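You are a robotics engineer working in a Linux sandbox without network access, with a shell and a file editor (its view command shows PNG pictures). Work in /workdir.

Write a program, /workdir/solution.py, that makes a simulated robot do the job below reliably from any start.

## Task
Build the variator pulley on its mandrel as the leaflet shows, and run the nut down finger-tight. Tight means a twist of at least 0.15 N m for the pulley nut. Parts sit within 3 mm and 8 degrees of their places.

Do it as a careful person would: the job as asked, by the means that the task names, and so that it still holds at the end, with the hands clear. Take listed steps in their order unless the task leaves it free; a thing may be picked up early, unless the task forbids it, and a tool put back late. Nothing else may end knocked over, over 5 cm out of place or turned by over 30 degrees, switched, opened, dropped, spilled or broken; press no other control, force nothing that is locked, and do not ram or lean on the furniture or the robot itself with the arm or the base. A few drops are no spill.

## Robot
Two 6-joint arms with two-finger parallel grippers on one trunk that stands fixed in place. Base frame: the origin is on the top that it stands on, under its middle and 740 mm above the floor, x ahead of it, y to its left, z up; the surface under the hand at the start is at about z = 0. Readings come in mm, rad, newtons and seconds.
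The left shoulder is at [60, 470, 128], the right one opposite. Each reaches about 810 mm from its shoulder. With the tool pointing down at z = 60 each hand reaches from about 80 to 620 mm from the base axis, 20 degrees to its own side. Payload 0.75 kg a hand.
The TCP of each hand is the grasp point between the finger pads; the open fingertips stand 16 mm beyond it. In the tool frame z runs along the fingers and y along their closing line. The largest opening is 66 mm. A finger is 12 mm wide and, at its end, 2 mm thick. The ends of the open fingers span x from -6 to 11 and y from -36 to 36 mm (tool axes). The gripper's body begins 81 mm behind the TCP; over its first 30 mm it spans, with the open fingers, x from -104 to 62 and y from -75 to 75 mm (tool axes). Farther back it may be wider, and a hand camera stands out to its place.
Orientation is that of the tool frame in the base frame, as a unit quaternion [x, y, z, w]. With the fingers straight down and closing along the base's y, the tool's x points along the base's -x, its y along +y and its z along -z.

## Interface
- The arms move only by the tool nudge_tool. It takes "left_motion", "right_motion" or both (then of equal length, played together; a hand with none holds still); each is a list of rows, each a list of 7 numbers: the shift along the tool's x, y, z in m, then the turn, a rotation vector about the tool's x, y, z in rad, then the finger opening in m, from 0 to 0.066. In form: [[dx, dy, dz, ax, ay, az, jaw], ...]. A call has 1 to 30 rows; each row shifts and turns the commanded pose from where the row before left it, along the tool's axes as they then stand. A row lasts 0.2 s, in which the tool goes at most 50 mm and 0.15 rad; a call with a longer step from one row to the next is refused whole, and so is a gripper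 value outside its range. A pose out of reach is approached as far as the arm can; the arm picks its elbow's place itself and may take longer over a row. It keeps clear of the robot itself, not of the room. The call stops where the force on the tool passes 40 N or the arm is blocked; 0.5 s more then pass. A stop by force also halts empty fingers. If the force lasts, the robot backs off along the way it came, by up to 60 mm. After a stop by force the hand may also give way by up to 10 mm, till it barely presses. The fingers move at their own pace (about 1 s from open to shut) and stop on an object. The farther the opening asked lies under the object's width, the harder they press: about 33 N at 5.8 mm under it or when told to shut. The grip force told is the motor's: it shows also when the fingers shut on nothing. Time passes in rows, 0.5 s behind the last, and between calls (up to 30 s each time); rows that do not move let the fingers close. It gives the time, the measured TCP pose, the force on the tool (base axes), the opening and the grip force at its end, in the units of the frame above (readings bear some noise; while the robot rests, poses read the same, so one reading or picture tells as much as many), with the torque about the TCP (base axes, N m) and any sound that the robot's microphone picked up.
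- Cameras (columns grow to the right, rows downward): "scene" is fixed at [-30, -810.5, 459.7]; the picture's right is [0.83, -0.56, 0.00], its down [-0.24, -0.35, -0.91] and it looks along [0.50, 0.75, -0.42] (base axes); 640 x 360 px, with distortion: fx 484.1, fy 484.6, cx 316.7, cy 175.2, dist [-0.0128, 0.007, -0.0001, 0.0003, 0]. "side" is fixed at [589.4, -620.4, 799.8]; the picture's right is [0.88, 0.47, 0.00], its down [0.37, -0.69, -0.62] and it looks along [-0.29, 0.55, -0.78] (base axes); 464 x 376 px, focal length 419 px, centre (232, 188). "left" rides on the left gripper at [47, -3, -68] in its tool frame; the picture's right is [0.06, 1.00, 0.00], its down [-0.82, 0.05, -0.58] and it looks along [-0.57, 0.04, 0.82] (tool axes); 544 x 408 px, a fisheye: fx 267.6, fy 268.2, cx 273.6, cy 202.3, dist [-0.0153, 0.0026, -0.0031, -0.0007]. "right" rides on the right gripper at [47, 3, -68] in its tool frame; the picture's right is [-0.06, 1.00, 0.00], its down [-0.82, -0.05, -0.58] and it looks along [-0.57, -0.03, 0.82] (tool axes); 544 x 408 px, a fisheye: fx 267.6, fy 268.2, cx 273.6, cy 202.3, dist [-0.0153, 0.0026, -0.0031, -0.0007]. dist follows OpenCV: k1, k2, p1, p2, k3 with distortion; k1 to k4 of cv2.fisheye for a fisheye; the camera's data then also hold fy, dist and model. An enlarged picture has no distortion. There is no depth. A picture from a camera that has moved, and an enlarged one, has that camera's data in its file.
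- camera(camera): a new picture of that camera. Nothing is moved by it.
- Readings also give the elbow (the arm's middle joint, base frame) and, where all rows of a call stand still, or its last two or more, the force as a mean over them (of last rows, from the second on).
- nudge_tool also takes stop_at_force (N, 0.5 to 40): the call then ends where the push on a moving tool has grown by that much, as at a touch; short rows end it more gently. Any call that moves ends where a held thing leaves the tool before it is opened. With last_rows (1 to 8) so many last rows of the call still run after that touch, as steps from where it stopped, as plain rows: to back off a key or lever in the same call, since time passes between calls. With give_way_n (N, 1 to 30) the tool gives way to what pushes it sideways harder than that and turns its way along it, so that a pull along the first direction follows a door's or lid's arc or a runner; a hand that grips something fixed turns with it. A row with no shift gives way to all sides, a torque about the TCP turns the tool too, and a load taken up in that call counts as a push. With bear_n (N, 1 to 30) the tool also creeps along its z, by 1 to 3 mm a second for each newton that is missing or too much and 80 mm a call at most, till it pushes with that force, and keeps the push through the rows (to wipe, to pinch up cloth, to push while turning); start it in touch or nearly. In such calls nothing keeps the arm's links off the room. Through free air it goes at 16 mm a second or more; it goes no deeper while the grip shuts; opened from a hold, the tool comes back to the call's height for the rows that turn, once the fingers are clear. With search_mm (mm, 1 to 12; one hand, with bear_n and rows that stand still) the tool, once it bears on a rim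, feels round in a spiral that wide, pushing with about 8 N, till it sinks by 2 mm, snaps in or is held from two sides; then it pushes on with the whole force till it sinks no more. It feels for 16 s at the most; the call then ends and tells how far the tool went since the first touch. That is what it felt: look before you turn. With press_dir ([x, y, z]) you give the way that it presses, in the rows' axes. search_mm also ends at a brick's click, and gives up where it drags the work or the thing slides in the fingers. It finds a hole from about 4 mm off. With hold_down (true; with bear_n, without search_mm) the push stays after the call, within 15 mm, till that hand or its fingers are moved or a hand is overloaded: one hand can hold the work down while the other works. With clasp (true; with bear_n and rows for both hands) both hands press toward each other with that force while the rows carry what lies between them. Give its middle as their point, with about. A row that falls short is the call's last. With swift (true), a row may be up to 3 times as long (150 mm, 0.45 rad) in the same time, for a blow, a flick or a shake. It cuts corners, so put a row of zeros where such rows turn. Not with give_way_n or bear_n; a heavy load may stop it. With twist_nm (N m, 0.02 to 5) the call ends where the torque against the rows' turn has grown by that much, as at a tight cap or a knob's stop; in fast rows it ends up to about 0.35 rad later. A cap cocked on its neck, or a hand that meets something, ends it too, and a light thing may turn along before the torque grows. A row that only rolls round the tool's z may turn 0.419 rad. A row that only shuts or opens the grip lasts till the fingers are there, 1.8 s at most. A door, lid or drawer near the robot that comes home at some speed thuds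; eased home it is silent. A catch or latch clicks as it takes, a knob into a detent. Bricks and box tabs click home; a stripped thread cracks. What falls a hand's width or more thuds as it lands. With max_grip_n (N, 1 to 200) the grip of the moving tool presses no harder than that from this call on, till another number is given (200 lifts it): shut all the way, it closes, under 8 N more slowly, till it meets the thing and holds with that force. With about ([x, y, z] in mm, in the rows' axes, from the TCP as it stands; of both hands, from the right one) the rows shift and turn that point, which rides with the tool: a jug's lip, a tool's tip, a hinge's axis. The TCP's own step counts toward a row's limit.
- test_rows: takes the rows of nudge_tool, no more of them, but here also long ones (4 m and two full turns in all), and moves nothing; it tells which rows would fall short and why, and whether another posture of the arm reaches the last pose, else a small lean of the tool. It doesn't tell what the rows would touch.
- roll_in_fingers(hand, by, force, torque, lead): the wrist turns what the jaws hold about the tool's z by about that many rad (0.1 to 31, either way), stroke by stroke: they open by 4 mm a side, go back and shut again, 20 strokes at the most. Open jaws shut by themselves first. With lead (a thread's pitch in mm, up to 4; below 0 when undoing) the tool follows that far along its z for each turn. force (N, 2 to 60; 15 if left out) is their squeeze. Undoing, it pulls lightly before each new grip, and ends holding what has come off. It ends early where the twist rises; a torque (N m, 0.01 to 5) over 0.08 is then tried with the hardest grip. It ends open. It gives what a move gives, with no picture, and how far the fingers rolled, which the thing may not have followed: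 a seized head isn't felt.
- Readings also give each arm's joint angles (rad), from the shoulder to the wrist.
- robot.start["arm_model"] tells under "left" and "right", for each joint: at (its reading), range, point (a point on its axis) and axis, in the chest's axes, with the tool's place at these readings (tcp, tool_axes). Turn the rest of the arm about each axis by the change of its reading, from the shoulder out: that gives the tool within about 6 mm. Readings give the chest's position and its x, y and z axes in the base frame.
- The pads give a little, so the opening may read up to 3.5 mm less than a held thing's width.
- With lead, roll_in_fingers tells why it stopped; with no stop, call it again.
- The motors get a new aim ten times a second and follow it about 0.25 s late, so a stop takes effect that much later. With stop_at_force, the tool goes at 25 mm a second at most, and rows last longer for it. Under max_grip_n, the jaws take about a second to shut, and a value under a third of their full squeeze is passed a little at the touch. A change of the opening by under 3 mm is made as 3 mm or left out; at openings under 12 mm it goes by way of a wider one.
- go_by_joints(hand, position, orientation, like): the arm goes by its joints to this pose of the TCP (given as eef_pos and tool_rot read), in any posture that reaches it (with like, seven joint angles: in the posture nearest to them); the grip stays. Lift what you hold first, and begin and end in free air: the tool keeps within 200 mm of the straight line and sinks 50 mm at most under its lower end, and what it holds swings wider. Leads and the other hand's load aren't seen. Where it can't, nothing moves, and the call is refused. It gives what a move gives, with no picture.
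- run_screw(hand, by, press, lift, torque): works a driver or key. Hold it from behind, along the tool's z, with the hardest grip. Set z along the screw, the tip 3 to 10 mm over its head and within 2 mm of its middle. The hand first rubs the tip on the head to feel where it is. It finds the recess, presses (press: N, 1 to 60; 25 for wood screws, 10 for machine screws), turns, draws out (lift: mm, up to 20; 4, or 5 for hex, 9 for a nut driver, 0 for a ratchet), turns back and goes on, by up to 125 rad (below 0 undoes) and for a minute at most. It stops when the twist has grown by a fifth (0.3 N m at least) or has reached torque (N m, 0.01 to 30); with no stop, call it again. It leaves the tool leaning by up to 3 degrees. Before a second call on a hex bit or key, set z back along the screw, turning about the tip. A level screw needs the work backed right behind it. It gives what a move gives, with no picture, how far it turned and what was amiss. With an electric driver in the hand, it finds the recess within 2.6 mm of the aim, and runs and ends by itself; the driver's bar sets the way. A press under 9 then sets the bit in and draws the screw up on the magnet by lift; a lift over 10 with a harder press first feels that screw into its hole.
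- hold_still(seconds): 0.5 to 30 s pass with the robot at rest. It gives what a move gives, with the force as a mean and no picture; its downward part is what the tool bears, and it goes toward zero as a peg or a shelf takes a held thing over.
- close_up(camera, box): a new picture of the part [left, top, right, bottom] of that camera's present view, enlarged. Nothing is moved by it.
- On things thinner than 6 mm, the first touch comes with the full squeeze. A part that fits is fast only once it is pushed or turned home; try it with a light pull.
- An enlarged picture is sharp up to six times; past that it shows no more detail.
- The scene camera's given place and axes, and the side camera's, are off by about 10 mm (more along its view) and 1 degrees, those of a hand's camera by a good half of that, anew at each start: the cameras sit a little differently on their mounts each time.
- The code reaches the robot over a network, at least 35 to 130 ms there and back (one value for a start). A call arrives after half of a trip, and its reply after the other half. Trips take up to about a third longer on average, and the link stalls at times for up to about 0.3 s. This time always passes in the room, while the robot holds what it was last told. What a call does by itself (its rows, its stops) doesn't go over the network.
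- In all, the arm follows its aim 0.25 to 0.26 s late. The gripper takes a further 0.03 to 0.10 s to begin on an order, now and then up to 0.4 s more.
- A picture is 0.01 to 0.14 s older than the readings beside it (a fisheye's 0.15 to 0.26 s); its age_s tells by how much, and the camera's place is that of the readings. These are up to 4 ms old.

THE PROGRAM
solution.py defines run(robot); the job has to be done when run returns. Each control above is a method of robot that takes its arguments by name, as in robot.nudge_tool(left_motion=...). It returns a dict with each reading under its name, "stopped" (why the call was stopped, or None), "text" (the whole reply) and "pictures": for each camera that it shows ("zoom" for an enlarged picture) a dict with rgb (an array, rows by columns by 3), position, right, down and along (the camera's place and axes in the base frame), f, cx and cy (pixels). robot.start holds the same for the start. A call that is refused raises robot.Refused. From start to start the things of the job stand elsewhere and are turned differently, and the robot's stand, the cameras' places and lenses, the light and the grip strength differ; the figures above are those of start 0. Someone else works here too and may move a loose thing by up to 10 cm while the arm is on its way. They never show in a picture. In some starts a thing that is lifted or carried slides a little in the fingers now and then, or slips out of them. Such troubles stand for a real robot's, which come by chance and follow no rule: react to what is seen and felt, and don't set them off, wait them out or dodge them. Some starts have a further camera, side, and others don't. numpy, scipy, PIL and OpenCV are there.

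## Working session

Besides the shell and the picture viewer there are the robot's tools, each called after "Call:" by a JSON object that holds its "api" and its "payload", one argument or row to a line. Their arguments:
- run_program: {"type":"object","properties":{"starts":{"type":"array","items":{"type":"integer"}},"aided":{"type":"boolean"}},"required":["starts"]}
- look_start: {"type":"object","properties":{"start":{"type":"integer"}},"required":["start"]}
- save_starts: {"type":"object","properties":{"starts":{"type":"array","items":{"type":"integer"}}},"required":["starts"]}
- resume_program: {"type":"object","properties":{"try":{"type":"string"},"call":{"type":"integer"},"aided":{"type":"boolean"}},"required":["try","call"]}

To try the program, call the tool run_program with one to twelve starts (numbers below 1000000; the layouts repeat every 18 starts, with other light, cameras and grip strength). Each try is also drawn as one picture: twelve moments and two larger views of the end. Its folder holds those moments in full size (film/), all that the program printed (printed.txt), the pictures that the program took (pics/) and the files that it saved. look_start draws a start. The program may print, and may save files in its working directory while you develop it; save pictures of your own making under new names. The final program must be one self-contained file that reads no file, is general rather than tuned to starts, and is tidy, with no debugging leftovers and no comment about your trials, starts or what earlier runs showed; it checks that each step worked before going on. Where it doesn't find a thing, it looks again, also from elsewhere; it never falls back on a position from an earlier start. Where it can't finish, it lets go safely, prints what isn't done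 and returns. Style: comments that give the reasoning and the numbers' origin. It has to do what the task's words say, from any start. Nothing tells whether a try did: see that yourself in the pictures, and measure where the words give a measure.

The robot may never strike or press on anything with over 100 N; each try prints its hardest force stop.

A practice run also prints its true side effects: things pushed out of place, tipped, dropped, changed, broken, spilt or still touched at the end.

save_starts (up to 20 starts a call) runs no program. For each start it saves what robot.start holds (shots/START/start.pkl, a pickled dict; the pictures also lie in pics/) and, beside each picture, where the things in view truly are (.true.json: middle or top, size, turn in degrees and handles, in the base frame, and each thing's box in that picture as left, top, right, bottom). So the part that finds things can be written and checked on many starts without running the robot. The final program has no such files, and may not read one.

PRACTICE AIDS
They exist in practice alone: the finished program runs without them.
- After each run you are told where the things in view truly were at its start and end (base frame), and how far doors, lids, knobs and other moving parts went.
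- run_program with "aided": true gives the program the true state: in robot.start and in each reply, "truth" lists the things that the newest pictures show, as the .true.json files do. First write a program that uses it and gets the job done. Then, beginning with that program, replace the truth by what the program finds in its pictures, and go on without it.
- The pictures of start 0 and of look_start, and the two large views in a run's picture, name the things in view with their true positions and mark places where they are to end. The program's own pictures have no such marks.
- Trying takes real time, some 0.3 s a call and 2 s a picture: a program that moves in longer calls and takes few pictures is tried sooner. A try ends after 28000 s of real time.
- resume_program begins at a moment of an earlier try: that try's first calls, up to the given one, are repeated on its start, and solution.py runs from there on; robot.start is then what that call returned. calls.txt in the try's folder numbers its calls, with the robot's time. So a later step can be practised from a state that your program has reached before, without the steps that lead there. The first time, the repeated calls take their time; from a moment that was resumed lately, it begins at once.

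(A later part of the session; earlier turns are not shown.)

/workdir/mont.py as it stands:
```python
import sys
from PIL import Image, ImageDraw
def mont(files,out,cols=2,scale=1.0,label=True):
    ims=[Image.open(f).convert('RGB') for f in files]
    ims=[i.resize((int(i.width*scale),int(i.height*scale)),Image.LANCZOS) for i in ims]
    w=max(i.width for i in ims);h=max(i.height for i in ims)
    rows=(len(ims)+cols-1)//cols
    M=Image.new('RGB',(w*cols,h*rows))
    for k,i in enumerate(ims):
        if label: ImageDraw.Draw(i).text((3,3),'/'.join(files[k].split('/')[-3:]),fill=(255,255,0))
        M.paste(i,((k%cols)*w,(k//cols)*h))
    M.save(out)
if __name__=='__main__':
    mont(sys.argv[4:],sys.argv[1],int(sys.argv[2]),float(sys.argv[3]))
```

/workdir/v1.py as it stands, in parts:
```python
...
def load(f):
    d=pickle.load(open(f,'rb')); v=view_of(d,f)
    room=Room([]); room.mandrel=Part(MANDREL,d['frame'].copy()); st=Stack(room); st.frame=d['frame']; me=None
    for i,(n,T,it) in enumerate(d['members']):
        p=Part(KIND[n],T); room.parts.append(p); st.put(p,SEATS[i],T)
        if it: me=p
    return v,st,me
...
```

Call:
{"api": "run_program", "payload": {
  "starts": [54,56,58,59,60,62,63,65,66,67]
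}}

```text
start 54: the program ran to its end; ended at 1135 s after 663 calls; force stops 0; side effects: none; picture: runs/027_start54/film.png
truly, at the start (base frame, mm): steel bush middle [361.0, 151.0, 17.0], turned 87.0 degrees; sliding pulley face middle [159.0, 35.0, 19.0], turned 27.0 degrees; ramp plate middle [429.0, 235.0, 5.0], turned 24.0 degrees; roller weight middle [291.0, -270.0, 17.0], turned -90.0 degrees; roller weight middle [291.0, -315.0, 17.0], turned -91.0 degrees; roller weight middle [291.0, -360.0, 17.0], turned -90.0 degrees; roller weight middle [329.0, -270.0, 17.0], turned -90.0 degrees; roller weight middle [329.0, -315.0, 17.0], turned -90.0 degrees; roller weight middle [329.0, -360.0, 17.0], turned -90.0 degrees; slide guide middle [330.0, -139.0, 20.0], turned 106.0 degrees; slide guide middle [439.0, -263.0, 18.0], turned 93.0 degrees; slide guide middle [309.0, -392.0, 18.0], turned 153.0 degrees; thick washer middle [417.0, -394.0, 18.0], turned -90.0 degrees; pulley nut middle [217.0, -189.0, 7.0], turned -30.0 degrees
truly, at the end (base frame, mm): steel bush middle [390.0, -110.0, 61.0], turned 58.0 degrees; sliding pulley face middle [390.0, -110.0, 63.0], turned -119.0 degrees; ramp plate middle [390.0, -110.0, 82.0], turned 0.0 degrees; roller weight middle [404.0, -132.0, 67.0], turned -59.0 degrees; roller weight middle [402.0, -87.0, 67.0], turned -119.0 degrees; roller weight middle [364.0, -110.0, 67.0], turned -179.0 degrees; roller weight middle [416.0, -109.0, 67.0], turned -179.0 degrees; roller weight middle [377.0, -87.0, 67.0], turned -59.0 degrees; roller weight middle [377.0, -132.0, 67.0], turned -119.0 degrees; slide guide middle [358.0, -92.0, 80.0], turned 151.0 degrees; slide guide middle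 [421.0, -91.0, 80.0], turned 31.0 degrees; slide guide middle [390.0, -147.0, 80.0], turned -89.0 degrees; thick washer middle [390.0, -110.0, 89.0], turned -76.0 degrees; pulley nut middle [390.0, -110.0, 97.0], turned -109.0 degrees
The pulley is built, and the nut is down and tight with about 0.30 N m.

start 56: the program ran to its end; ended at 1230 s after 701 calls; force stops 0; side effects: none; picture: runs/027_start56/film.png
truly, at the start (base frame, mm): steel bush middle [361.0, 169.0, 17.0], turned 111.0 degrees; sliding pulley face middle [195.0, 172.0, 19.0], turned -125.0 degrees; ramp plate middle [367.0, 467.0, 5.0], turned -171.0 degrees; roller weight middle [291.0, -120.0, 17.0], turned -90.0 degrees; roller weight middle [291.0, -165.0, 17.0], turned -90.0 degrees; roller weight middle [291.0, -210.0, 17.0], turned -90.0 degrees; roller weight middle [329.0, -120.0, 17.0], turned -90.0 degrees; roller weight middle [329.0, -165.0, 17.0], turned -90.0 degrees; roller weight middle [329.0, -210.0, 17.0], turned -96.0 degrees; slide guide middle [473.0, -39.0, 10.0], turned 177.0 degrees; slide guide middle [209.0, -155.0, 10.0], turned -106.0 degrees; slide guide middle [282.0, 52.0, 10.0], turned -154.0 degrees; thick washer middle [417.0, -244.0, 18.0], turned -90.0 degrees; pulley nut middle [243.0, 360.0, 7.0], turned -114.0 degrees; leaflet middle [608.0, 72.0, 133.0], turned -89.0 degrees
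truly, at the end (base frame, mm): steel bush middle [390.0, 40.0, 61.0], turned 101.0 degrees; sliding pulley face middle [390.0, 40.0, 63.0], turned -125.0 degrees; ramp plate middle [390.0, 40.0, 82.0], turned 114.0 degrees; roller weight middle [400.0, 16.0, 67.0], turned -65.0 degrees; roller weight middle [405.0, 61.0, 67.0], turned -125.0 degrees; roller weight middle [415.0, 37.0, 67.0], turned 175.0 degrees; slide guide middle [360.0, 61.0, 80.0], turned 145.0 degrees; slide guide middle [424.0, 55.0, 80.0], turned 24.0 degrees; slide guide middle [386.0, 2.0, 80.0], turned -95.0 degrees; thick washer middle [390.0, 40.0, 89.0], turned -66.0 degrees; pulley nut middle [390.0, 40.0, 97.0], turned -113.0 degrees
The pulley is built, and the nut is down and tight with about 0.30 N m.

start 58: the program ran to its end; ended at 1076 s after 644 calls; force stops 0; side effects: none; picture: runs/027_start58/film.png
truly, at the start (base frame, mm): steel bush middle [341.0, -57.0, 17.0], turned -154.0 degrees; sliding pulley face middle [226.0, 158.0, 19.0], turned 113.0 degrees; ramp plate middle [248.0, 351.0, 5.0], turned -109.0 degrees; roller weight middle [141.0, -220.0, 17.0], turned -90.0 degrees; roller weight middle [141.0, -265.0, 17.0], turned -90.0 degrees; roller weight middle [141.0, -310.0, 17.0], turned -90.0 degrees; roller weight middle [179.0, -220.0, 17.0], turned -90.0 degrees; roller weight middle [179.0, -265.0, 17.0], turned -90.0 degrees; roller weight middle [179.0, -310.0, 17.0], turned -90.0 degrees; slide guide middle [333.0, -330.0, 10.0], turned 138.0 degrees; slide guide middle [144.0, -128.0, 10.0], turned -39.0 degrees; slide guide middle [321.0, -257.0, 10.0], turned 113.0 degrees; thick washer middle [267.0, -344.0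, 18.0], turned -90.0 degrees; pulley nut middle [344.0, -107.0, 7.0], turned -93.0 degrees
truly, at the end (base frame, mm): steel bush middle [240.0, -60.0, 61.0], turned -153.0 degrees; sliding pulley face middle [240.0, -60.0, 63.0], turned 130.0 degrees; ramp plate middle [240.0, -60.0, 82.0], turned -112.0 degrees; roller weight middle [257.0, -80.0, 67.0], turned -50.0 degrees; roller weight middle [266.0, -56.0, 67.0], turned 10.0 degrees; roller weight middle [224.0, -40.0, 67.0], turned 130.0 degrees; roller weight middle [249.0, -36.0, 67.0], turned -110.0 degrees; roller weight middle [214.0, -64.0, 67.0], turned -170.0 degrees; roller weight middle [231.0, -85.0, 67.0], turned -110.0 degrees; slide guide middle [246.0, -97.0, 80.0], turned -81.0 degrees; slide guide middle [206.0, -47.0, 80.0], turned 159.0 degrees; slide guide middle [269.0, -37.0, 80.0], turned 39.0 degrees; thick washer middle [240.0, -60.0, 89.0], turned -53.0 degrees; pulley nut middle [240.0, -60.0, 97.0], turned -161.0 degrees
The pulley is built, and the nut is down and tight with about 0.31 N m.

start 59: the program ran to its end; ended at 1350 s after 802 calls; force stops 0; side effects: none; picture: runs/027_start59/film.png
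truly, at the start (base frame, mm): steel bush middle [164.0, -11.0, 17.0], turned -43.0 degrees; sliding pulley face middle [201.0, 183.0, 19.0], turned 79.0 degrees; ramp plate middle [435.0, 355.0, 5.0], turned 119.0 degrees; roller weight middle [241.0, -120.0, 17.0], turned -90.0 degrees; roller weight middle [241.0, -165.0, 17.0], turned -90.0 degrees; roller weight middle [241.0, -210.0, 17.0], turned -90.0 degrees; roller weight middle [279.0, -120.0, 17.0], turned -90.0 degrees; roller weight middle [279.0, -165.0, 17.0], turned -90.0 degrees; roller weight middle [279.0, -210.0, 17.0], turned -90.0 degrees; slide guide middle [406.0, 205.0, 10.0], turned -109.0 degrees; slide guide middle [513.0, -269.0, 10.0], turned 111.0 degrees; slide guide middle [367.0, 178.0, 10.0], turned 55.0 degrees; thick washer middle [367.0, -244.0, 18.0], turned -90.0 degrees; pulley nut middle [201.0, 45.0, 7.0], turned 65.0 degrees; leaflet middle [584.0, 40.0, 133.0], turned -90.0 degrees
truly, at the end (base frame, mm): steel bush middle [340.0, 40.0, 61.0], turned 33.0 degrees; sliding pulley face middle [340.0, 40.0, 63.0], turned 123.0 degrees; ramp plate middle [340.0, 40.0, 82.0], turned 122.0 degrees; roller weight middle [354.0, 18.0, 67.0], turned -57.0 degrees; roller weight middle [352.0, 63.0, 67.0], turned -117.0 degrees; roller weight middle [314.0, 39.0, 67.0], turned -177.0 degrees; roller weight middle [366.0, 42.0, 67.0], turned 3.0 degrees; roller weight middle [326.0, 62.0, 67.0], turned -57.0 degrees; roller weight middle [328.0, 17.0, 67.0], turned -117.0 degrees; slide guide middle [342.0, 3.0, 80.0], turned -87.0 degrees; slide guide middle [307.0, 57.0, 80.0], turned 153.0 degrees; slide guide middle [372.0, 60.0, 80.0], turned 33.0 degrees; thick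 washer middle [340.0, 41.0, 89.0], turned -59.0 degrees; pulley nut middle [340.0, 40.0, 97.0], turned 15.0 degrees
sliding face: it is not as it was
slide guide: it stuck 10 mm above its seat
slide guide: it stuck 11 mm above its seat
slide guide: it stuck 11 mm above its seat
The pulley is built, and the nut is down and tight with about 0.33 N m.

start 60: the program ran to its end; ended at 1277 s after 753 calls; force stops 0; side effects: none; picture: runs/027_start60/film.png
truly, at the start (base frame, mm): steel bush middle [325.0, 234.0, 17.0], turned 113.0 degrees; sliding pulley face middle [149.0, 139.0, 19.0], turned -169.0 degrees; ramp plate middle [399.0, 389.0, 5.0], turned -94.0 degrees; roller weight middle [191.0, -70.0, 17.0], turned -90.0 degrees; roller weight middle [191.0, -115.0, 17.0], turned -90.0 degrees; roller weight middle [193.0, -160.0, 17.0], turned -88.0 degrees; roller weight middle [229.0, -70.0, 17.0], turned -90.0 degrees; roller weight middle [229.0, -115.0, 17.0], turned -90.0 degrees; roller weight middle [229.0, -160.0, 17.0], turned -90.0 degrees; slide guide middle [323.0, 155.0, 20.0], turned -120.0 degrees; slide guide middle [500.0, -202.0, 10.0], turned -117.0 degrees; slide guide middle [225.0, -195.0, 18.0], turned -88.0 degrees; thick washer middle [317.0, -194.0, 18.0], turned -90.0 degrees; pulley nut middle [144.0, 44.0, 7.0], turned 72.0 degrees; leaflet middle [508.0, 91.0, 133.0], turned -96.0 degrees
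truly, at the end (base frame, mm): steel bush middle [290.0, 90.0, 61.0], turned 106.0 degrees; sliding pulley face middle [290.0, 90.0, 63.0], turned -119.0 degrees; ramp plate middle [290.0, 90.0, 82.0], turned -120.0 degrees; roller weight middle [276.0, 112.0, 67.0], turned -59.0 degrees; roller weight middle [302.0, 113.0, 67.0], turned -119.0 degrees; roller weight middle [277.0, 67.0, 67.0], turned -119.0 degrees; roller weight middle [303.0, 67.0, 67.0], turned -59.0 degrees; roller weight middle [316.0, 90.0, 67.0], turned -179.0 degrees; roller weight middle [264.0, 88.0, 67.0], turned 1.0 degrees; slide guide middle [290.0, 53.0, 80.0], turned -89.0 degrees; slide guide middle [258.0, 108.0, 80.0], turned 151.0 degrees; slide guide middle [322.0, 109.0, 80.0], turned 31.0 degrees; thick washer middle [290.0, 90.0, 89.0], turned -49.0 degrees; pulley nut middle [290.0, 90.0, 97.0], turned 75.0 degrees
slide guide: it stuck 12 mm above its seat
The pulley is built, and the nut is down and tight with about 0.29 N m.

start 62: the program ran to its end; ended at 1137 s after 691 calls; force stops 0; side effects: none; picture: runs/027_start62/film.png
truly, at the start (base frame, mm): steel bush middle [179.0, 185.0, 17.0], turned 17.0 degrees; sliding pulley face middle [231.0, 80.0, 19.0], turned 115.0 degrees; ramp plate middle [386.0, 239.0, 5.0], turned -132.0 degrees; roller weight middle [191.0, -270.0, 17.0], turned -90.0 degrees; roller weight middle [191.0, -315.0, 17.0], turned -90.0 degrees; roller weight middle [191.0, -360.0, 17.0], turned -90.0 degrees; roller weight middle [229.0, -270.0, 17.0], turned -90.0 degrees; roller weight middle [229.0, -315.0, 17.0], turned -90.0 degrees; roller weight middle [229.0, -360.0, 17.0], turned -90.0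 degrees; slide guide middle [356.0, 63.0, 10.0], turned 114.0 degrees; slide guide middle [206.0, -35.0, 10.0], turned -58.0 degrees; slide guide middle [296.0, -199.0, 10.0], turned -26.0 degrees; thick washer middle [317.0, -394.0, 18.0], turned -90.0 degrees; pulley nut middle [174.0, -99.0, 7.0], turned -86.0 degrees; leaflet middle [493.0, -75.0, 133.0], turned -89.0 degrees
truly, at the end (base frame, mm): steel bush middle [290.0, -110.0, 61.0], turned 15.0 degrees; sliding pulley face middle [290.0, -110.0, 63.0], turned 120.0 degrees; ramp plate middle [290.0, -110.0, 82.0], turned 119.0 degrees; roller weight middle [302.0, -133.0, 67.0], turned -60.0 degrees; roller weight middle [316.0, -110.0, 67.0], turned 0.0 degrees; roller weight middle [264.0, -109.0, 67.0], turned -180.0 degrees; roller weight middle [302.0, -87.0, 67.0], turned -120.0 degrees; roller weight middle [277.0, -87.0, 67.0], turned 120.0 degrees; roller weight middle [276.0, -132.0, 67.0], turned -120.0 degrees; slide guide middle [258.0, -91.0, 80.0], turned 151.0 degrees; slide guide middle [289.0, -147.0, 80.0], turned -91.0 degrees; slide guide middle [322.0, -92.0, 80.0], turned 30.0 degrees; thick washer middle [290.0, -110.0, 89.0], turned -68.0 degrees; pulley nut middle [290.0, -110.0, 97.0], turned -169.0 degrees
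The pulley is built, and the nut is down and tight with about 0.28 N m.

start 63: the program ran to its end; ended at 1313 s after 774 calls; force stops 0; side effects: none; picture: runs/027_start63/film.png
truly, at the start (base frame, mm): steel bush middle [291.0, 364.0, 17.0], turned -120.0 degrees; sliding pulley face middle [253.0, 140.0, 19.0], turned 79.0 degrees; ramp plate middle [432.0, 345.0, 5.0], turned 18.0 degrees; roller weight middle [291.0, -120.0, 17.0], turned -90.0 degrees; roller weight middle [296.0, -165.0, 17.0], turned -89.0 degrees; roller weight middle [295.0, -210.0, 17.0], turned -90.0 degrees; roller weight middle [329.0, -120.0, 17.0], turned -90.0 degrees; roller weight middle [329.0, -165.0, 17.0], turned -90.0 degrees; roller weight middle [329.0, -210.0, 17.0], turned -90.0 degrees; slide guide middle [466.0, -152.0, 10.0], turned 33.0 degrees; slide guide middle [421.0, 139.0, 6.0], turned 83.0 degrees; slide guide middle [283.0, 51.0, 10.0], turned -62.0 degrees; thick washer middle [410.0, -186.0, 13.0], turned -89.0 degrees; pulley nut middle [481.0, -59.0, 7.0], turned 53.0 degrees; leaflet middle [627.0, 2.0, 133.0], turned -91.0 degrees
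truly, at the end (base frame, mm): steel bush middle [390.0, 40.0, 61.0], turned -141.0 degrees; sliding pulley face middle [390.0, 40.0, 63.0], turned 122.0 degrees; ramp plate middle [390.0, 40.0, 82.0], turned 1.0 degrees; roller weight middle [404.0, 18.0, 67.0], turned -58.0 degrees; roller weight middle [402.0, 63.0, 67.0], turned 62.0 degrees; roller weight middle [364.0, 39.0, 67.0], turned 2.0 degrees; roller weight middle [416.0, 40.0, 67.0], turned 2.0 degrees; roller weight middle [377.0, 63.0, 67.0], turned -58.0 degrees; roller weight middle [378.0, 17.0, 67.0], turned -118.0 degrees; slide guide middle [422.0, 60.0, 80.0], turned 32.0 degrees; slide guide middle [358.0, 58.0, 80.0], turned 152.0 degrees; slide guide middle [391.0, 3.0, 80.0], turned -89.0 degrees; thick washer middle [390.0, 40.0, 89.0], turned -133.0 degrees; pulley nut middle [390.0, 40.0, 97.0], turned 74.0 degrees
slide guide: something is in the way
The pulley is built, and the nut is down and tight with about 0.29 N m.

start 65: the program ran to its end; ended at 1173 s after 702 calls; force stops 0; side effects: none; picture: runs/027_start65/film.png
truly, at the start (base frame, mm): steel bush middle [215.0, 68.0, 17.0], turned -33.0 degrees; sliding pulley face middle [146.0, 242.0, 19.0], turned 131.0 degrees; ramp plate middle [437.0, 218.0, 5.0], turned -114.0 degrees; roller weight middle [291.0, -220.0, 17.0], turned -90.0 degrees; roller weight middle [291.0, -265.0, 17.0], turned -90.0 degrees; roller weight middle [291.0, -310.0, 17.0], turned -90.0 degrees; roller weight middle [329.0, -220.0, 17.0], turned -90.0 degrees; roller weight middle [329.0, -265.0, 17.0], turned -90.0 degrees; roller weight middle [321.0, -310.0, 17.0], turned -89.0 degrees; slide guide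 middle [367.0, 78.0, 10.0], turned -138.0 degrees; slide guide middle [294.0, 109.0, 10.0], turned -81.0 degrees; slide guide middle [272.0, -55.0, 10.0], turned 42.0 degrees; thick washer middle [420.0, -279.0, 12.0], turned -102.0 degrees; pulley nut middle [442.0, 54.0, 7.0], turned 70.0 degrees; leaflet middle [636.0, -101.0, 133.0], turned -91.0 degrees
truly, at the end (base frame, mm): steel bush middle [390.0, -60.0, 61.0], turned -62.0 degrees; sliding pulley face middle [390.0, -60.0, 63.0], turned 115.0 degrees; ramp plate middle [390.0, -60.0, 82.0], turned -126.0 degrees; roller weight middle [401.0, -83.0, 67.0], turned -65.0 degrees; roller weight middle [405.0, -38.0, 67.0], turned -125.0 degrees; roller weight middle [364.0, -56.0, 67.0], turned 175.0 degrees; roller weight middle [416.0, -61.0, 67.0], turned 175.0 degrees; roller weight middle [379.0, -36.0, 67.0], turned -65.0 degrees; roller weight middle [374.0, -80.0, 67.0], turned -125.0 degrees; slide guide middle [360.0, -38.0, 80.0], turned 144.0 degrees; slide guide middle [424.0, -45.0, 80.0], turned 24.0 degrees; slide guide middle [386.0, -97.0, 80.0], turned -96.0 degrees; thick washer middle [390.0, -60.0, 89.0], turned -148.0 degrees; pulley nut middle [390.0, -60.0, 97.0], turned 7.0 degrees
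sliding face: the left hand was stopped: stopped in row 3 (left hand): the held thing left the tool; the commanded pose is now the measured one
The pulley is built, and the nut is down and tight with about 0.32 N m.

start 66: the program ran to its end; ended at 1115 s after 668 calls; force stops 0; side effects: none; picture: runs/027_start66/film.png
truly, at the start (base frame, mm): steel bush middle [45.0, 324.0, 17.0], turned 5.0 degrees; sliding pulley face middle [169.0, 254.0, 19.0], turned 74.0 degrees; ramp plate middle [344.0, 382.0, 5.0], turned 153.0 degrees; roller weight middle [191.0, -120.0, 17.0], turned -90.0 degrees; roller weight middle [192.0, -165.0, 17.0], turned -87.0 degrees; roller weight middle [199.0, -210.0, 17.0], turned -94.0 degrees; roller weight middle [223.0, -120.0, 17.0], turned -88.0 degrees; roller weight middle [229.0, -165.0, 17.0], turned -90.0 degrees; roller weight middle [229.0, -210.0, 17.0], turned -90.0 degrees; slide guide middle [130.0, 70.0, 10.0], turned 46.0 degrees; slide guide middle [367.0, 57.0, 6.0], turned 118.0 degrees; slide guide middle [378.0, -58.0, 10.0], turned -128.0 degrees; thick washer middle [316.0, -244.0, 18.0], turned -89.0 degrees; pulley nut middle [310.0, 228.0, 7.0], turned 124.0 degrees; leaflet middle [504.0, -53.0, 133.0], turned -90.0 degrees
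truly, at the end (base frame, mm): steel bush middle [290.0, 40.0, 61.0], turned -105.0 degrees; sliding pulley face middle [290.0, 41.0, 63.0], turned 120.0 degrees; ramp plate middle [290.0, 40.0, 82.0], turned 120.0 degrees; roller weight middle [315.0, 41.0, 67.0], turned 0.0 degrees; roller weight middle [264.0, 41.0, 67.0], turned -180.0 degrees; roller weight middle [277.0, 63.0, 67.0], turned -60.0 degrees; roller weight middle [303.0, 18.0, 67.0], turned -60.0 degrees; roller weight middle [303.0, 63.0, 67.0], turned -120.0 degrees; roller weight middle [277.0, 18.0, 67.0], turned -120.0 degrees; slide guide middle [322.0, 59.0, 80.0], turned 30.0 degrees; slide guide middle [258.0, 59.0, 80.0], turned 151.0 degrees; slide guide middle [290.0, 3.0, 80.0], turned -90.0 degrees; thick washer middle [290.0, 40.0, 89.0], turned -50.0 degrees; pulley nut middle [290.0, 40.0, 97.0], turned 74.0 degrees
The pulley is built, and the nut is down and tight with about 0.29 N m.

start 67: the program ran to its end; ended at 1213 s after 721 calls; force stops 0; side effects: none; picture: runs/027_start67/film.png
truly, at the start (base frame, mm): steel bush middle [223.0, 274.0, 17.0], turned 21.0 degrees; sliding pulley face middle [124.0, 134.0, 19.0], turned 93.0 degrees; ramp plate middle [322.0, 274.0, 5.0], turned -42.0 degrees; roller weight middle [191.0, -220.0, 17.0], turned -90.0 degrees; roller weight middle [191.0, -265.0, 17.0], turned -90.0 degrees; roller weight middle [191.0, -310.0, 17.0], turned -90.0 degrees; roller weight middle [229.0, -220.0, 17.0], turned -90.0 degrees; roller weight middle [229.0, -265.0, 17.0], turned -90.0 degrees; roller weight middle [229.0, -310.0, 17.0], turned -90.0 degrees; slide guide middle [383.0, -166.0, 10.0],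 turned -148.0 degrees; slide guide middle [372.0, -239.0, 10.0], turned 110.0 degrees; slide guide middle [492.0, -277.0, 10.0], turned 58.0 degrees; thick washer middle [311.0, -277.0, 12.0], turned -101.0 degrees; pulley nut middle [80.0, -41.0, 7.0], turned 164.0 degrees; leaflet middle [527.0, -19.0, 133.0], turned -86.0 degrees
truly, at the end (base frame, mm): steel bush middle [290.0, -60.0, 61.0], turned -28.0 degrees; sliding pulley face middle [290.0, -60.0, 63.0], turned 132.0 degrees; ramp plate middle [290.0, -60.0, 82.0], turned -110.0 degrees; roller weight middle [307.0, -80.0, 67.0], turned -48.0 degrees; roller weight middle [315.0, -55.0, 67.0], turned 12.0 degrees; roller weight middle [272.0, -41.0, 67.0], turned 132.0 degrees; roller weight middle [298.0, -35.0, 67.0], turned -108.0 degrees; roller weight middle [264.0, -65.0, 67.0], turned -169.0 degrees; roller weight middle [281.0, -84.0, 67.0], turned -108.0 degrees; slide guide middle [318.0, -35.0, 80.0], turned 41.0 degrees; slide guide middle [297.0, -96.0, 80.0], turned -79.0 degrees; slide guide middle [254.0, -48.0, 80.0], turned 161.0 degrees; thick washer middle [290.0, -60.0, 89.0], turned -146.0 degrees; pulley nut middle [290.0, -60.0, 97.0], turned -160.0 degrees
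steel bush: it is not as it was
slide guide: it stuck 7 mm above its seat
The pulley is built, and the nut is down and tight with about 0.34 N m.
```

View /workdir/runs/027_start67/film.png

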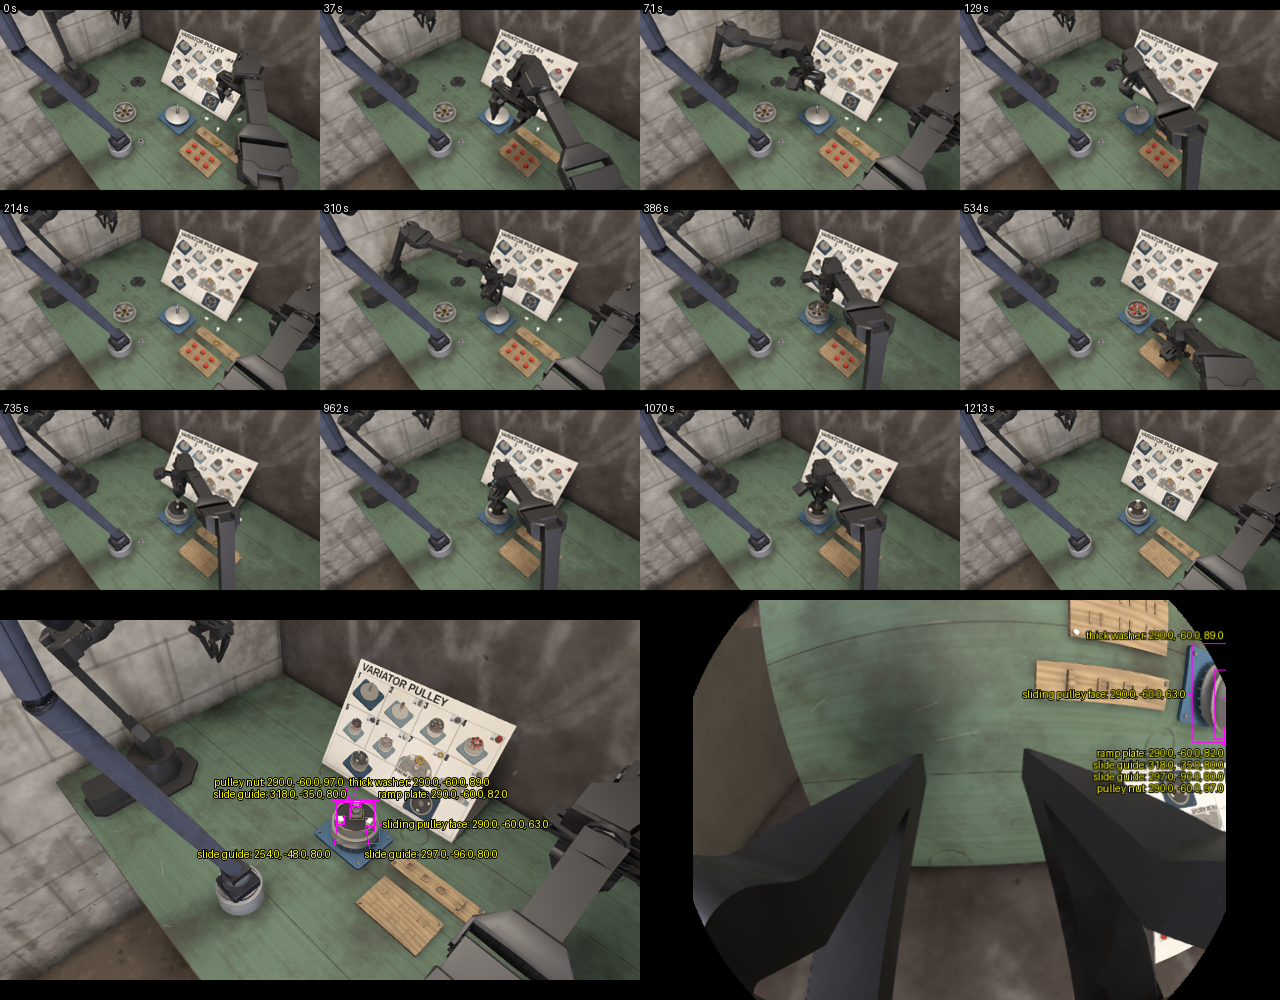

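View /workdir/start0/pics/000_side.png

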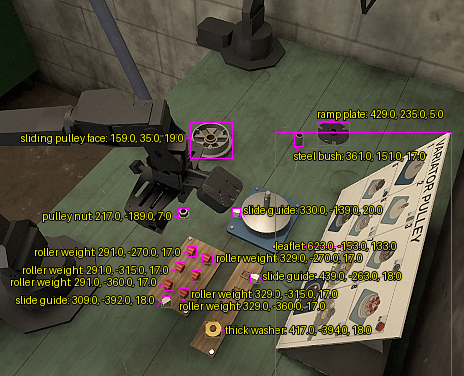

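```bash
cd /workdir; cat start0/pics/000_side.true.json 2>/dev/null | head -c 1500; ls start0/pics; for s in 54 56 58 59 60 62 63 65 66 67; do echo $s $(grep -c "SEATED roller" runs/027_start$s/out.txt) $(grep "TWIST" runs/027_start$s/out.txt); done
```

```text
000_left.json
000_left.png
000_right.json
000_right.png
000_scene.json
000_scene.png
000_side.json
000_side.png
54 6 TWIST 0.3 0.05 0.0
56 6 TWIST 0.3 0.05 0.12
58 6 TWIST 0.31 0.05 -0.23
59 8 TWIST 0.34 0.05 0.31
60 6 TWIST 0.29 0.04 -0.01
62 6 TWIST 0.28 0.05 0.31
63 7 TWIST 0.29 0.05 0.29
65 6 TWIST 0.32 0.04 0.33
66 7 TWIST 0.29 0.05 -0.33
67 6 TWIST 0.34 0.05 -0.08
```

```bash
cd /workdir; cat > y1.py <<'E'
import sys,glob,pickle,math
for run in sys.argv[1:]:
    o=[]
    for f in sorted(glob.glob(f'runs/{run}/d*_inspect.pkl')):
        d=pickle.load(open(f,'rb')); F=d['frame']; o.append('%s%.0f'%(d['members'][-1][0].split()[-1][0],math.degrees(math.atan2(F[1,0],F[0,0]))+90))
    print(run,' '.join(o))
E
python y1.py 027_start{54,56,58,59,60,62,63,65,66,67}; for s in 59 60 63 65 67; do echo == $s; grep -v "creep\|\[k" runs/027_start$s/out.txt | grep -B16 -A3 SETBACK | grep -v "firm\|colour" | cut -c1-170; done
```

```text
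027_start54 b2 f2 r2 r2 r3 r3 r3 r2 p2 g2 g3 g3 w3 n2 n2 n3 n2 n2 n3 n3 n3 n3 n3 n3 n3 n2
027_start56 b3 f3 r3 r3 r2 r-2 r-1 r-2 p2 g2 g-2 g-2 w-3 n-3 n-3 n-3 n-3 n-3 n-3 n-3 n-4 n-4 n-3 n-3 n-3
027_start58 b3 f3 r3 r3 r6 r6 r6 r6 p9 g9 g9 g10 w11 n11 n11 n11 n11 n10 n11 n10 n11 n11 n11 n11 n11 n10
027_start59 b3 f3 r3 r3 r3 r3 r3 r1 r1 r-3 p-3 g3 g3 g4 w4 n4 n3 n4 n3 n3 n4 n3 n4 n3 n3 n3 n3 n3
027_start60 b4 f4 r3 r2 r5 r3 r3 r2 p5 g5 g3 g1 w2 n2 n2 n3 n2 n3 n3 n3 n3 n3 n3 n3 n2 n2
027_start62 b2 f2 r1 r-1 r1 r1 r1 r-2 p-0 g-1 g1 g2 w1 n0 n1 n1 n-0 n0 n0 n0 n-0 n0 n1 n1 n1 n0
027_start63 b4 f4 r4 r4 r4 r3 r3 r3 r2 p4 g4 g4 g4 g-20 g-11 w4 n4 n4 n4 n4 n5 n4 n4 n4 n4 n4 n4 n4
027_start65 b3 f3 r3 r1 r1 r1 r0 r-1 p-1 g-1 g0 g1 w-3 n-3 n-3 n-3 n-3 n-3 n-3 n-3 n-3 n-3 n-3 n-3 n-3 n-4
027_start66 b2 f2 r3 r3 r4 r4 r3 r2 r0 p0 g2 g1 g1 w2 n2 n2 n3 n3 n3 n2 n3 n3 n2 n3 n3 n3 n3
027_start67 b3 f3 r3 r2 r4 r5 r6 r6 p6 g11 g11 g-6 g13 w12 n12 n12 n12 n13 n13 n13 n13 n13 n13 n13 n13 n13 n12
== 59
   sink 34.0 [-0.01 -0.36 37.93] [-0.3, 0.0, 3.5]
   sink 29.0 [-0.03 -0.29 32.95] [-1.8, 1.3, 5.1]
   sink 24.0 [-0.04 -0.3  27.44] [-1.2, 1.6, 4.5]
   sink 19.0 [-0.02 -0.21 22.28] [-2.8, 2.4, 5.4]
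   sink 14.0 [-0.12 -0.1  16.94] [-3.7, 3.1, 5.6]
   sink 9.0 [-0.21  0.11 11.64] [-2.2, 1.8, 3.5]
   sink 4.0 [-0.11  0.21  7.39] [-2.9, 3.5, 5.6]
   sink -1.0 [-0.29  0.02  2.29] [-2.5, 3.4, 5.0]
   sink -3.0 [-0.26  0.11 -0.14] [-2.7, 2.3, 5.4]
   sink -4.5 [-0.31  0.   -0.1 ] [-5.6, 7.6, 7.8]
  stack 0.77 208 [ 0.11  0.24 -0.21] [ 0.19 -0.01  0.  ]
  SEATED steel bush 0.75 118 0.1 0.3 [-0.01  0.13  0.11  0.24  0.24  0.  ]
choose sliding face 0.2 left 12 skew [0. 0. 0.] [212.24 183.65  20.78] 310.3
  hover 0.16 -247 [15.5   4.92  1.67 -4.55 -0.5  -6.55]
SETBACK it is not as it was
search sliding face [212.24 183.65  20.78]
examine [286. 222.   0.] 118 [('sliding face', 0.78, 395), ('sliding face', 0.78, 395)]
choose sliding face 0.2 left 21 skew [0. 0. 0.] [286.35 220.62  18.5 ] 329.6
--
  hold 0.71 73 [-0.36 -0.    0.32 -0.41  0.72  0.18] 15.1
deliver left True [352.95   0.11  70.28] lean 11
  stack 0.63 92 [ 0.13 -0.39 -0.09] [0.58 0.56 0.13]
  hold 0.59 39 [-1.26 -0.23  1.13  0.66 -2.99  0.31] 15.1
   sink 10.6 [ 0.04 -0.66 11.03] [2.4, -3.7, 6.4]
   sink 5.6 [ 0.75 -1.68 10.69] [2.1, -3.6, 10.0]
   wiggle [ 0.86 -1.96 10.59] [7.5, -12.5, 1.9]
   sink 5.6 [ 0.53 -1.19 10.73] [8.5, -15.5, 3.6]
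   sink 0.6 [ 0.81 -1.83 10.29] [2.9, -4.0, 16.4]
   wiggle [ 0.15 -1.   11.54] [8.3, -14.2, 2.9]
   sink 6.5 [ 0.14 -1.29 10.12] [-1.1, 0.3, 8.3]
   wiggle [ 0.62 -1.24 10.73] [8.3, -13.9, 4.5]
   sink 5.7 [ 0.15 -0.84 10.56] [-2.8, 5.2, 3.7]
   sink 0.7 [ 0.6  -1.34 10.35] [-4.1, 4.2, 11.5]
SETBACK it stuck 10 mm above its seat
deliver left False [240. -10.   0.] lean 8
  hold 0.58 35 [-0.41  0.1   1.24  0.43  1.59  0.11] 15.1
--
   sink 0.2 [-0.46  0.61 -0.16] [0.4, 0.8, 3.4]
  grip 15.3 30.2 [-0.83  0.19 -0.93]
  hold 0.77 104 [-0.37 -0.16  0.36 -0.18 -0.13 -0.09] 15.3
deliver right True [353.16  -0.27  70.19] lean 10
  stack 0.73 75 [-0.55  1.25 -1.21] [-0.16 -0.18  0.23]
  hold 0.77 104 [-0.47 -0.03  0.28  0.06 -0.99  0.02] 15.3
   sink 8.5 [ 1.12 -0.98 11.18] [4.6, 7.0, 12.5]
   wiggle [ 0.3  -0.67 11.93] [-6.9, -12.2, 0.5]
   sink 6.9 [ 0.76 -0.41 11.02] [4.7, 6.8, 12.3]
   wiggle [ 1.   -0.27 11.74] [-7.1, -12.4, 1.0]
   sink 6.7 [ 1.03 -0.06 11.11] [5.1, 6.3, 13.3]
   wiggle [ 0.45 -0.72 11.74] [-8.1, -12.0, 1.1]
   sink 6.7 [ 0.88  0.07 11.81] [-6.2, -10.8, 0.7]
   sink 1.7 [ 1.39  0.82 10.87] [4.2, 5.8, 14.7]
SETBACK it stuck 11 mm above its seat
deliver right False [450. -70.   0.] lean 9
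  hold 0.75 90 [-0.    0.07  0.22 -0.47  0.28 -0.18] 15.3
--
  grip 10.1 29.9 [-1.17  0.18 -1.33]
  hold 0.78 80 [-0.64  0.19  0.82 -0.64 -1.38 -0.67] 10.1
deliver right True [352.76   0.98  68.99] lean 9
  stack 0.73 148 [0.06 0.21 1.02] [ 0.25  0.39 -0.08]
  hold 0.76 74 [-0.05 -0.17  0.08  0.5  -0.07  0.56] 10.1
   sink 8.7 [ 0.26  0.43 11.97] [7.9, 15.3, 2.3]
   sink 3.7 [ 1.38  0.57 11.06] [2.3, 4.2, 14.1]
   wiggle [ 0.41 -0.38 12.2 ] [-6.2, -14.5, -0.8]
   sink 7.2 [ 1.09 -0.03 10.98] [3.9, 7.8, 12.1]
   wiggle [-0.07  0.35 11.92] [-7.1, -13.2, -0.4]
   sink 6.9 [ 0.44  0.25 10.87] [4.1, 8.2, 12.7]
   wiggle [ 0.66 -0.88 12.25] [-5.6, -13.8, -0.8]
   sink 7.3 [ 0.86  0.05 11.72] [1.6, 1.5, 7.6]
   sink 2.3 [ 1.17 -0.09 10.85] [2.2, 5.8, 15.5]
SETBACK it stuck 11 mm above its seat
deliver right False [240. -10.   0.] lean 9
  hold 0.8 85 [ 0.03  0.   -0.05  0.13  0.06  0.05] 10.1
== 60
   sink 0.4 [ 0.64 -0.82  0.55] [0.2, -1.9, 3.5]
  grip 9.9 33.2 [ 0.68 -0.81  0.23]
  hold 0.7 65 [ 0.21  0.07  0.1  -0.6   1.89 -0.22] 9.9
deliver left True [312.77 109.64  69.67] lean 2
  stack 0.71 128 [ 1.04 -0.73 -0.29] [-0.52  0.3  -0.1 ]
  hold 0.76 77 [-0.19  0.02 -0.49 -0.68 -1.88 -0.41] 9.9
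   sink 8.0 [ 1.19 -0.61 11.47] [3.6, -2.9, 12.3]
   wiggle [ 0.81  0.3  11.57] [2.9, -3.4, 10.1]
   sink 6.6 [ 1.31 -0.06 11.52] [2.7, -2.3, 15.2]
   wiggle [ 1.13 -0.47 11.86] [-5.1, 5.5, 2.2]
   sink 6.9 [ 1.26 -0.62 11.54] [2.6, -0.2, 11.4]
   wiggle [-0.38 -2.01 13.23] [3.5, -4.4, -0.4]
   sink 8.2 [ 1.29 -0.97 11.76] [-0.4, -0.7, 9.5]
SETBACK it stuck 12 mm above its seat
deliver left False [290. 220.   0.] lean 1
  hold 0.79 85 [ 0.18 -0.01 -0.48 -0.12 -0.11  0.11] 9.9
== 63
   sink -3.0 [ 1.32 -0.01 -1.03] [2.4, -3.1, 8.1]
   sink -4.5 [ 1.75 -0.31 -1.27] [2.9, -2.8, 8.6]
  stack 0.71 104 [-0.33 -0.31  0.59] [ 0.09 -0.03  1.26]
  SEATED slide guide 0.85 93 1.9 0.4 [-0.17  0.09  1.85  0.06  0.4  -1.38]
choose slide guide 9.0 left 22 skew [0. 0. 0.] [419.03 144.52   5.79] 737.1
  hover 0.79 114 [-0.2  -1.43  1.05 -1.57  0.47 -0.81]
   sink 2.0 [0.37 0.35 2.43] [-1.6, 0.8, 2.9]
   sink 0.0 [0.11 0.64 0.37] [-1.3, 0.7, 3.5]
  grip 15.4 33.3 [0.01 0.48 0.12]
  hold 0.78 74 [-0.64  0.29 -0.07 -0.46  0.23 -0.59] 15.4
deliver left False [250. 120.   0.] lean 40
  hold 0.83 76 [ 0.51 -0.14 -0.42  0.52  0.94  0.31] 15.4
SETBACK something is in the way
deliver left False [250. 250.   0.] lean 39
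  hold 0.82 74 [ 0.03 -0.1  -0.07  0.22 -0.01  0.16] 15.4
== 65
  stack 0.76 211 [0.11 0.06 0.27] [ 0.06  0.03 -0.  ]
  SEATED steel bush 0.74 115 1.6 4.0 [-1.23  2.41 -0.37  3.62  1.76  0.  ]
choose sliding face 4.5 left 58 skew [0. 0. 0.] [150.55 239.95  19.4 ] 288.0
  hover 0.82 455 [-0.51 -0.37  0.22 -0.15  0.25  0.14]
   sink 1.6 [-0.06  0.05  1.89] [-0.1, -2.0, 3.6]
   sink 0.0 [-0.32  0.48  0.43] [0.6, -2.8, 5.1]
  grip 26.7 32.1 [-0.35  0.65 -0.02]
  hold 0.78 319 [-0.39 -0.01  0.4   0.    0.13  0.03] 26.7
deliver left False [210.  60.   0.] lean 0
  hold 0.79 329 [ 0.02  0.   -0.05 -0.02 -0.   -0.  ] 26.7
   sink 0.8 [ 0.49 -0.85  0.56] [0.5, -1.8, 1.2]
   sink -4.2 [ 0.93 -1.39  0.49] [0.0, -2.0, 13.8]
SETBACK the left hand was stopped: stopped in row 3 (left hand): the held thing left the tool; the commanded pose is now the measured one
choose sliding face 0.5 right 66 skew [0. 0. 0.] [210.  60.  19.] 322.8
  hover 0.8 420 [2.06 0.82 0.84 0.23 0.   0.29]
== 67
examine [ 186. -266.    8.] 20 [('roller', 0.83, 99), ('roller', 0.83, 98), ('roller', 0.46, 20)]
examine [ 316. -274.    8.] 26 [('washer', 0.82, 151), ('washer', 0.82, 150), ('washer', 0.82, 150)]
examine [ 226. -218.    8.] 20 [('roller', 0.83, 107), ('roller', 0.83, 96), ('roller', 0.42, 7)]
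examine [ 226. -264.    8.] 20 [('roller', 0.85, 101), ('roller', 0.85, 101), ('roller', 0.46, 18)]
examine [ 186. -312.    8.] 20 [('roller', 0.82, 129), ('roller', 0.57, 49), ('roller', 0.43, 10)]
examine [ 222. -310.    8.] 20 [('roller', 0.84, 98), ('roller', 0.84, 96), ('roller', 0.49, 29)]
examine [ 368. -240.    0.] 20 [('slide guide', 0.74, 102), ('slide guide', 0.74, 102), ('slide guide', 0.63, 77)]
examine [224. 278.   0.] 24 [('steel bush', 0.8, 171), ('nut', 0.44, 9), ('steel bush', 0.4, -2)]
examine [ 380. -164.    0.] 20 [('slide guide', 0.84, 129), ('slide guide', 0.84, 129), ('slide guide', 0.73, 84)]
examine [ 74. -44.   0.] 30 [('nut', 0.8, 173), ('nut', 0.8, 173), ('slide guide', 0.51, 36)]
examine [ 288. -178.    0.] 22 []
examine [ 490. -276.    0.] 24 [('slide guide', 0.83, 128), ('slide guide', 0.83, 128), ('slide guide', 0.64, 79)]
survey 214.4 [('ramp plate', array([317.6 , 273.24,   4.4 ])), ('sliding face', array([119.91, 134.04,  18.95])), ('roller', array([ 187.68, -219.28,   18.31])), ('roller
choose steel bush 2.3 left 5 skew [0. 0. 0.] [218.93 273.69  16.04] 245.3
  hover 0.05 -149 [-0.36 13.31 -3.94  1.25  2.77  0.01]
SETBACK it is not as it was
search steel bush [218.93 273.69  16.04]
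examine [ 164. -196.    8.] 24 []
examine [246. 370.   0.] 22 [('steel bush', 0.82, 181), ('steel bush', 0.44, 16), ('steel bush', 0.35, -21)]
--
  hold 0.78 100 [-0.41 -0.1   0.2  -0.16 -0.21  0.29] 15.1
deliver right True [291.71 -97.05  69.92] lean 0
  stack 0.72 77 [0.48 0.32 0.16] [ 0.05 -0.05 -3.29]
  hold 0.78 97 [ 0.3   0.05  0.62 -0.13  2.33 -0.35] 15.1
   sink 8.4 [ 0.04 -0.3   8.88] [1.1, 1.6, 4.1]
   sink 3.4 [0.14 0.3  7.27] [1.2, 1.1, 7.7]
   sink -1.6 [0.85 0.73 6.13] [1.5, 0.0, 15.9]
   wiggle [0.77 0.71 7.1 ] [-5.5, -8.2, 3.6]
   sink 2.1 [0.68 0.5  6.79] [-0.6, -1.8, 8.0]
   sink -2.9 [1.27 0.81 6.21] [0.4, -0.1, 15.8]
   wiggle [ 1.25 -0.18  7.12] [-4.8, -8.9, 3.2]
   sink 2.1 [1.55 0.17 6.18] [2.3, 1.2, 11.9]
   wiggle [ 1.23 -0.    7.14] [-6.2, -10.0, 3.3]
   sink 2.1 [1.   0.38 6.71] [2.1, 1.2, 10.8]
SETBACK it stuck 7 mm above its seat
deliver right False [ 130. -230.    0.] lean 2
  hold 0.74 85 [-0.35 -0.    0.06  0.4  -0.82  0.12] 15.1
```

```bash
cd /workdir; grep -v "creep\|sink\|firm\|wiggle" runs/027_start59/out.txt | sed -n '/choose ramp/,/choose washer/p' | cut -c1-150 | head -120
```

```text
choose ramp plate 0.5 left 15 skew [0. 0. 0.] [444.97 352.92   4.68] 612.1
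  hover 0.79 294 [-0.63 -0.5   0.29 -0.31  0.26 -0.26]
    [k055]
  colour 1.0
  grip 23.2 29.6 [-0.26  0.26 -0.33]
  hold 0.74 186 [-0.43 -0.05 -0.37 -0.32 -0.26  0.02] 23.2
    [k056]
deliver left True [350.72  38.24  77.23] lean 6
  stack 0.76 180 [ 0.69 -1.22  0.73] [0.14 0.13 0.04]
    [k057]
  hold 0.77 206 [ 0.16 -0.    0.21 -0.17  0.02 -4.52] 23.0
    [k058]
  stack 0.64 100 [-0.43  0.14 -0.18] [ 0.25 -0.02  5.58]
    [k059]
    [k060]
   colour 1.0
  SEATED ramp plate 0.73 213 0.2 0.4 [ 0.18  0.16 -0.09  0.38 -0.07  0.48]
choose slide guide 0.9 left 17 skew [0. 0. 0.] [414.92 202.84  10.51] 649.8
  hover 0.78 96 [ 0.12  0.18  0.02 -0.36  0.08 -0.09]
    [k061]
  colour 0.97
  grip 15.1 30.3 [-1.36  0.33 -0.67]
  hold 0.71 73 [-0.36 -0.    0.32 -0.41  0.72  0.18] 15.1
    [k062]
deliver left True [352.95   0.11  70.28] lean 11
  stack 0.63 92 [ 0.13 -0.39 -0.09] [0.58 0.56 0.13]
    [k063]
  hold 0.59 39 [-1.26 -0.23  1.13  0.66 -2.99  0.31] 15.1
    [k064]
SETBACK it stuck 10 mm above its seat
deliver left False [240. -10.   0.] lean 8
  hold 0.58 35 [-0.41  0.1   1.24  0.43  1.59  0.11] 15.1
    [k065]
choose slide guide 1.4 right 53 skew [0. 0. 0.] [240. -10.  10.] 708.6
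  hover 0.84 130 [-0.77  2.79  0.56 -2.18  0.    0.41]
    [k066]
  colour 1.0
  grip 15.3 30.2 [-0.83  0.19 -0.93]
  hold 0.77 104 [-0.37 -0.16  0.36 -0.18 -0.13 -0.09] 15.3
    [k067]
deliver right True [353.16  -0.27  70.19] lean 10
  stack 0.73 75 [-0.55  1.25 -1.21] [-0.16 -0.18  0.23]
    [k068]
  hold 0.77 104 [-0.47 -0.03  0.28  0.06 -0.99  0.02] 15.3
    [k069]
SETBACK it stuck 11 mm above its seat
deliver right False [450. -70.   0.] lean 9
  hold 0.75 90 [-0.    0.07  0.22 -0.47  0.28 -0.18] 15.3
    [k070]
choose slide guide 1.9 right 125 skew [0. 0. 0.] [450. -70.  10.] 770.2
  hover 0.85 94 [ 0.17  0.11  0.22 -0.27  0.71 -0.41]
    [k071]
  colour 1.0
  grip 10.1 29.9 [-1.17  0.18 -1.33]
  hold 0.78 80 [-0.64  0.19  0.82 -0.64 -1.38 -0.67] 10.1
    [k072]
deliver right True [352.76   0.98  68.99] lean 9
  stack 0.73 148 [0.06 0.21 1.02] [ 0.25  0.39 -0.08]
    [k073]
  hold 0.76 74 [-0.05 -0.17  0.08  0.5  -0.07  0.56] 10.1
    [k074]
SETBACK it stuck 11 mm above its seat
deliver right False [240. -10.   0.] lean 9
  hold 0.8 85 [ 0.03  0.   -0.05  0.13  0.06  0.05] 10.1
    [k075]
choose slide guide 2.4 left 125 skew [0. 0. 0.] [240. -10.  10.] 829.6
  hover 0.76 79 [ 0.44 -0.65  3.4   0.02  2.02 -0.54]
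    [k076]
  colour 0.96
  grip 9.9 29.4 [-0.53  0.64 -2.31]
  hold 0.79 78 [-1.42 -0.16  2.18  0.4  -2.97  0.45] 9.9
    [k077]
deliver left True [352.77   1.2   70.01] lean 7
  stack 0.66 119 [ 1.57 -0.83  0.68] [0.22 0.22 0.18]
    [k078]
  hold 0.77 67 [ 0.35 -0.11  1.9   0.29  0.69 -0.33] 9.9
    [k079]
  stack 0.73 128 [-0.21 -0.09 -0.04] [ 0.07  0.15 -0.52]
    [k080]
    [k081]
   colour 1.0
  SEATED slide guide 0.8 83 2.0 0.6 [ 0.42 -0.74  1.82  0.61 -0.23  0.13]
choose slide guide 0.7 left 89 skew [0. 0. 0.] [374.93 176.99  12.84] 867.7
  hover 0.83 141 [ 1.7  -0.68 -1.56 -0.18 -2.25  0.68]
    [k082]
  colour 1.0
  grip 9.9 30.2 [ 0.45  1.88 -0.81]
  hold 0.77 69 [-0.17 -0.38  1.2   0.75 -0.88 -0.43] 9.9
    [k083]
deliver left True [383.11  57.51  70.65] lean 9
  stack 0.71 120 [-1.32  0.85 -0.47] [-0.    0.15 -0.07]
    [k084]
  hold 0.7 56 [ 0.01  0.06  0.03 -0.06  0.   -0.57] 9.9
    [k085]
  stack 0.71 107 [-0.24 -0.48 -0.3 ] [0.03 0.21 1.43]
    [k086]
    [k087]
   colour 0.97
  SEATED slide guide 0.84 92 2.4 0.6 [-1.   -0.3   2.07 -0.15 -0.6  -1.35]
choose slide guide 2.5 right 88 skew [0. 0. 0.] [ 518.07 -273.31    9.18] 898.6
  hover 0.82 101 [ 0.52  0.34 -0.81  0.18 -1.69  0.38]
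    [k088]
  colour 1.0
  grip 10.1 30.0 [-0.6  -0.06  0.49]
  hold 0.78 83 [-0.35 -0.23  0.38 -0.32 -0.18  0.21] 10.1
    [k089]
deliver right True [316.99  53.76  69.88] lean 20
  stack 0.73 114 [0.63 0.78 0.2 ] [-0.09 -0.07 -0.07]
    [k090]
  hold 0.81 77 [ 1.56  0.11  2.11  0.05  2.87 -0.46] 9.9
    [k091]
  stack 0.72 92 [-0.3   0.04  0.  ] [ 0.07 -0.04 -0.23]
    [k092]
    [k093]
   colour 1.0
  SEATED slide guide 0.86 94 1.0 0.8 [ 0.3  -0.09  0.92  0.37  0.68  0.58]
choose washer 1.7 right 0 skew [0. 0. 0.] [ 373.58 -246.87   16.67] 935.0
```

```bash
cd /workdir/runs/027_start59; OMP_NUM_THREADS=1 python ../../mont.py /workdir/v/m.png 3 0.62 k060_seated.jpg k063_stack.jpg k064_hold.jpg k068_stack.jpg k073_stack.jpg k074_hold.jpg
```

```text
(no output)
```

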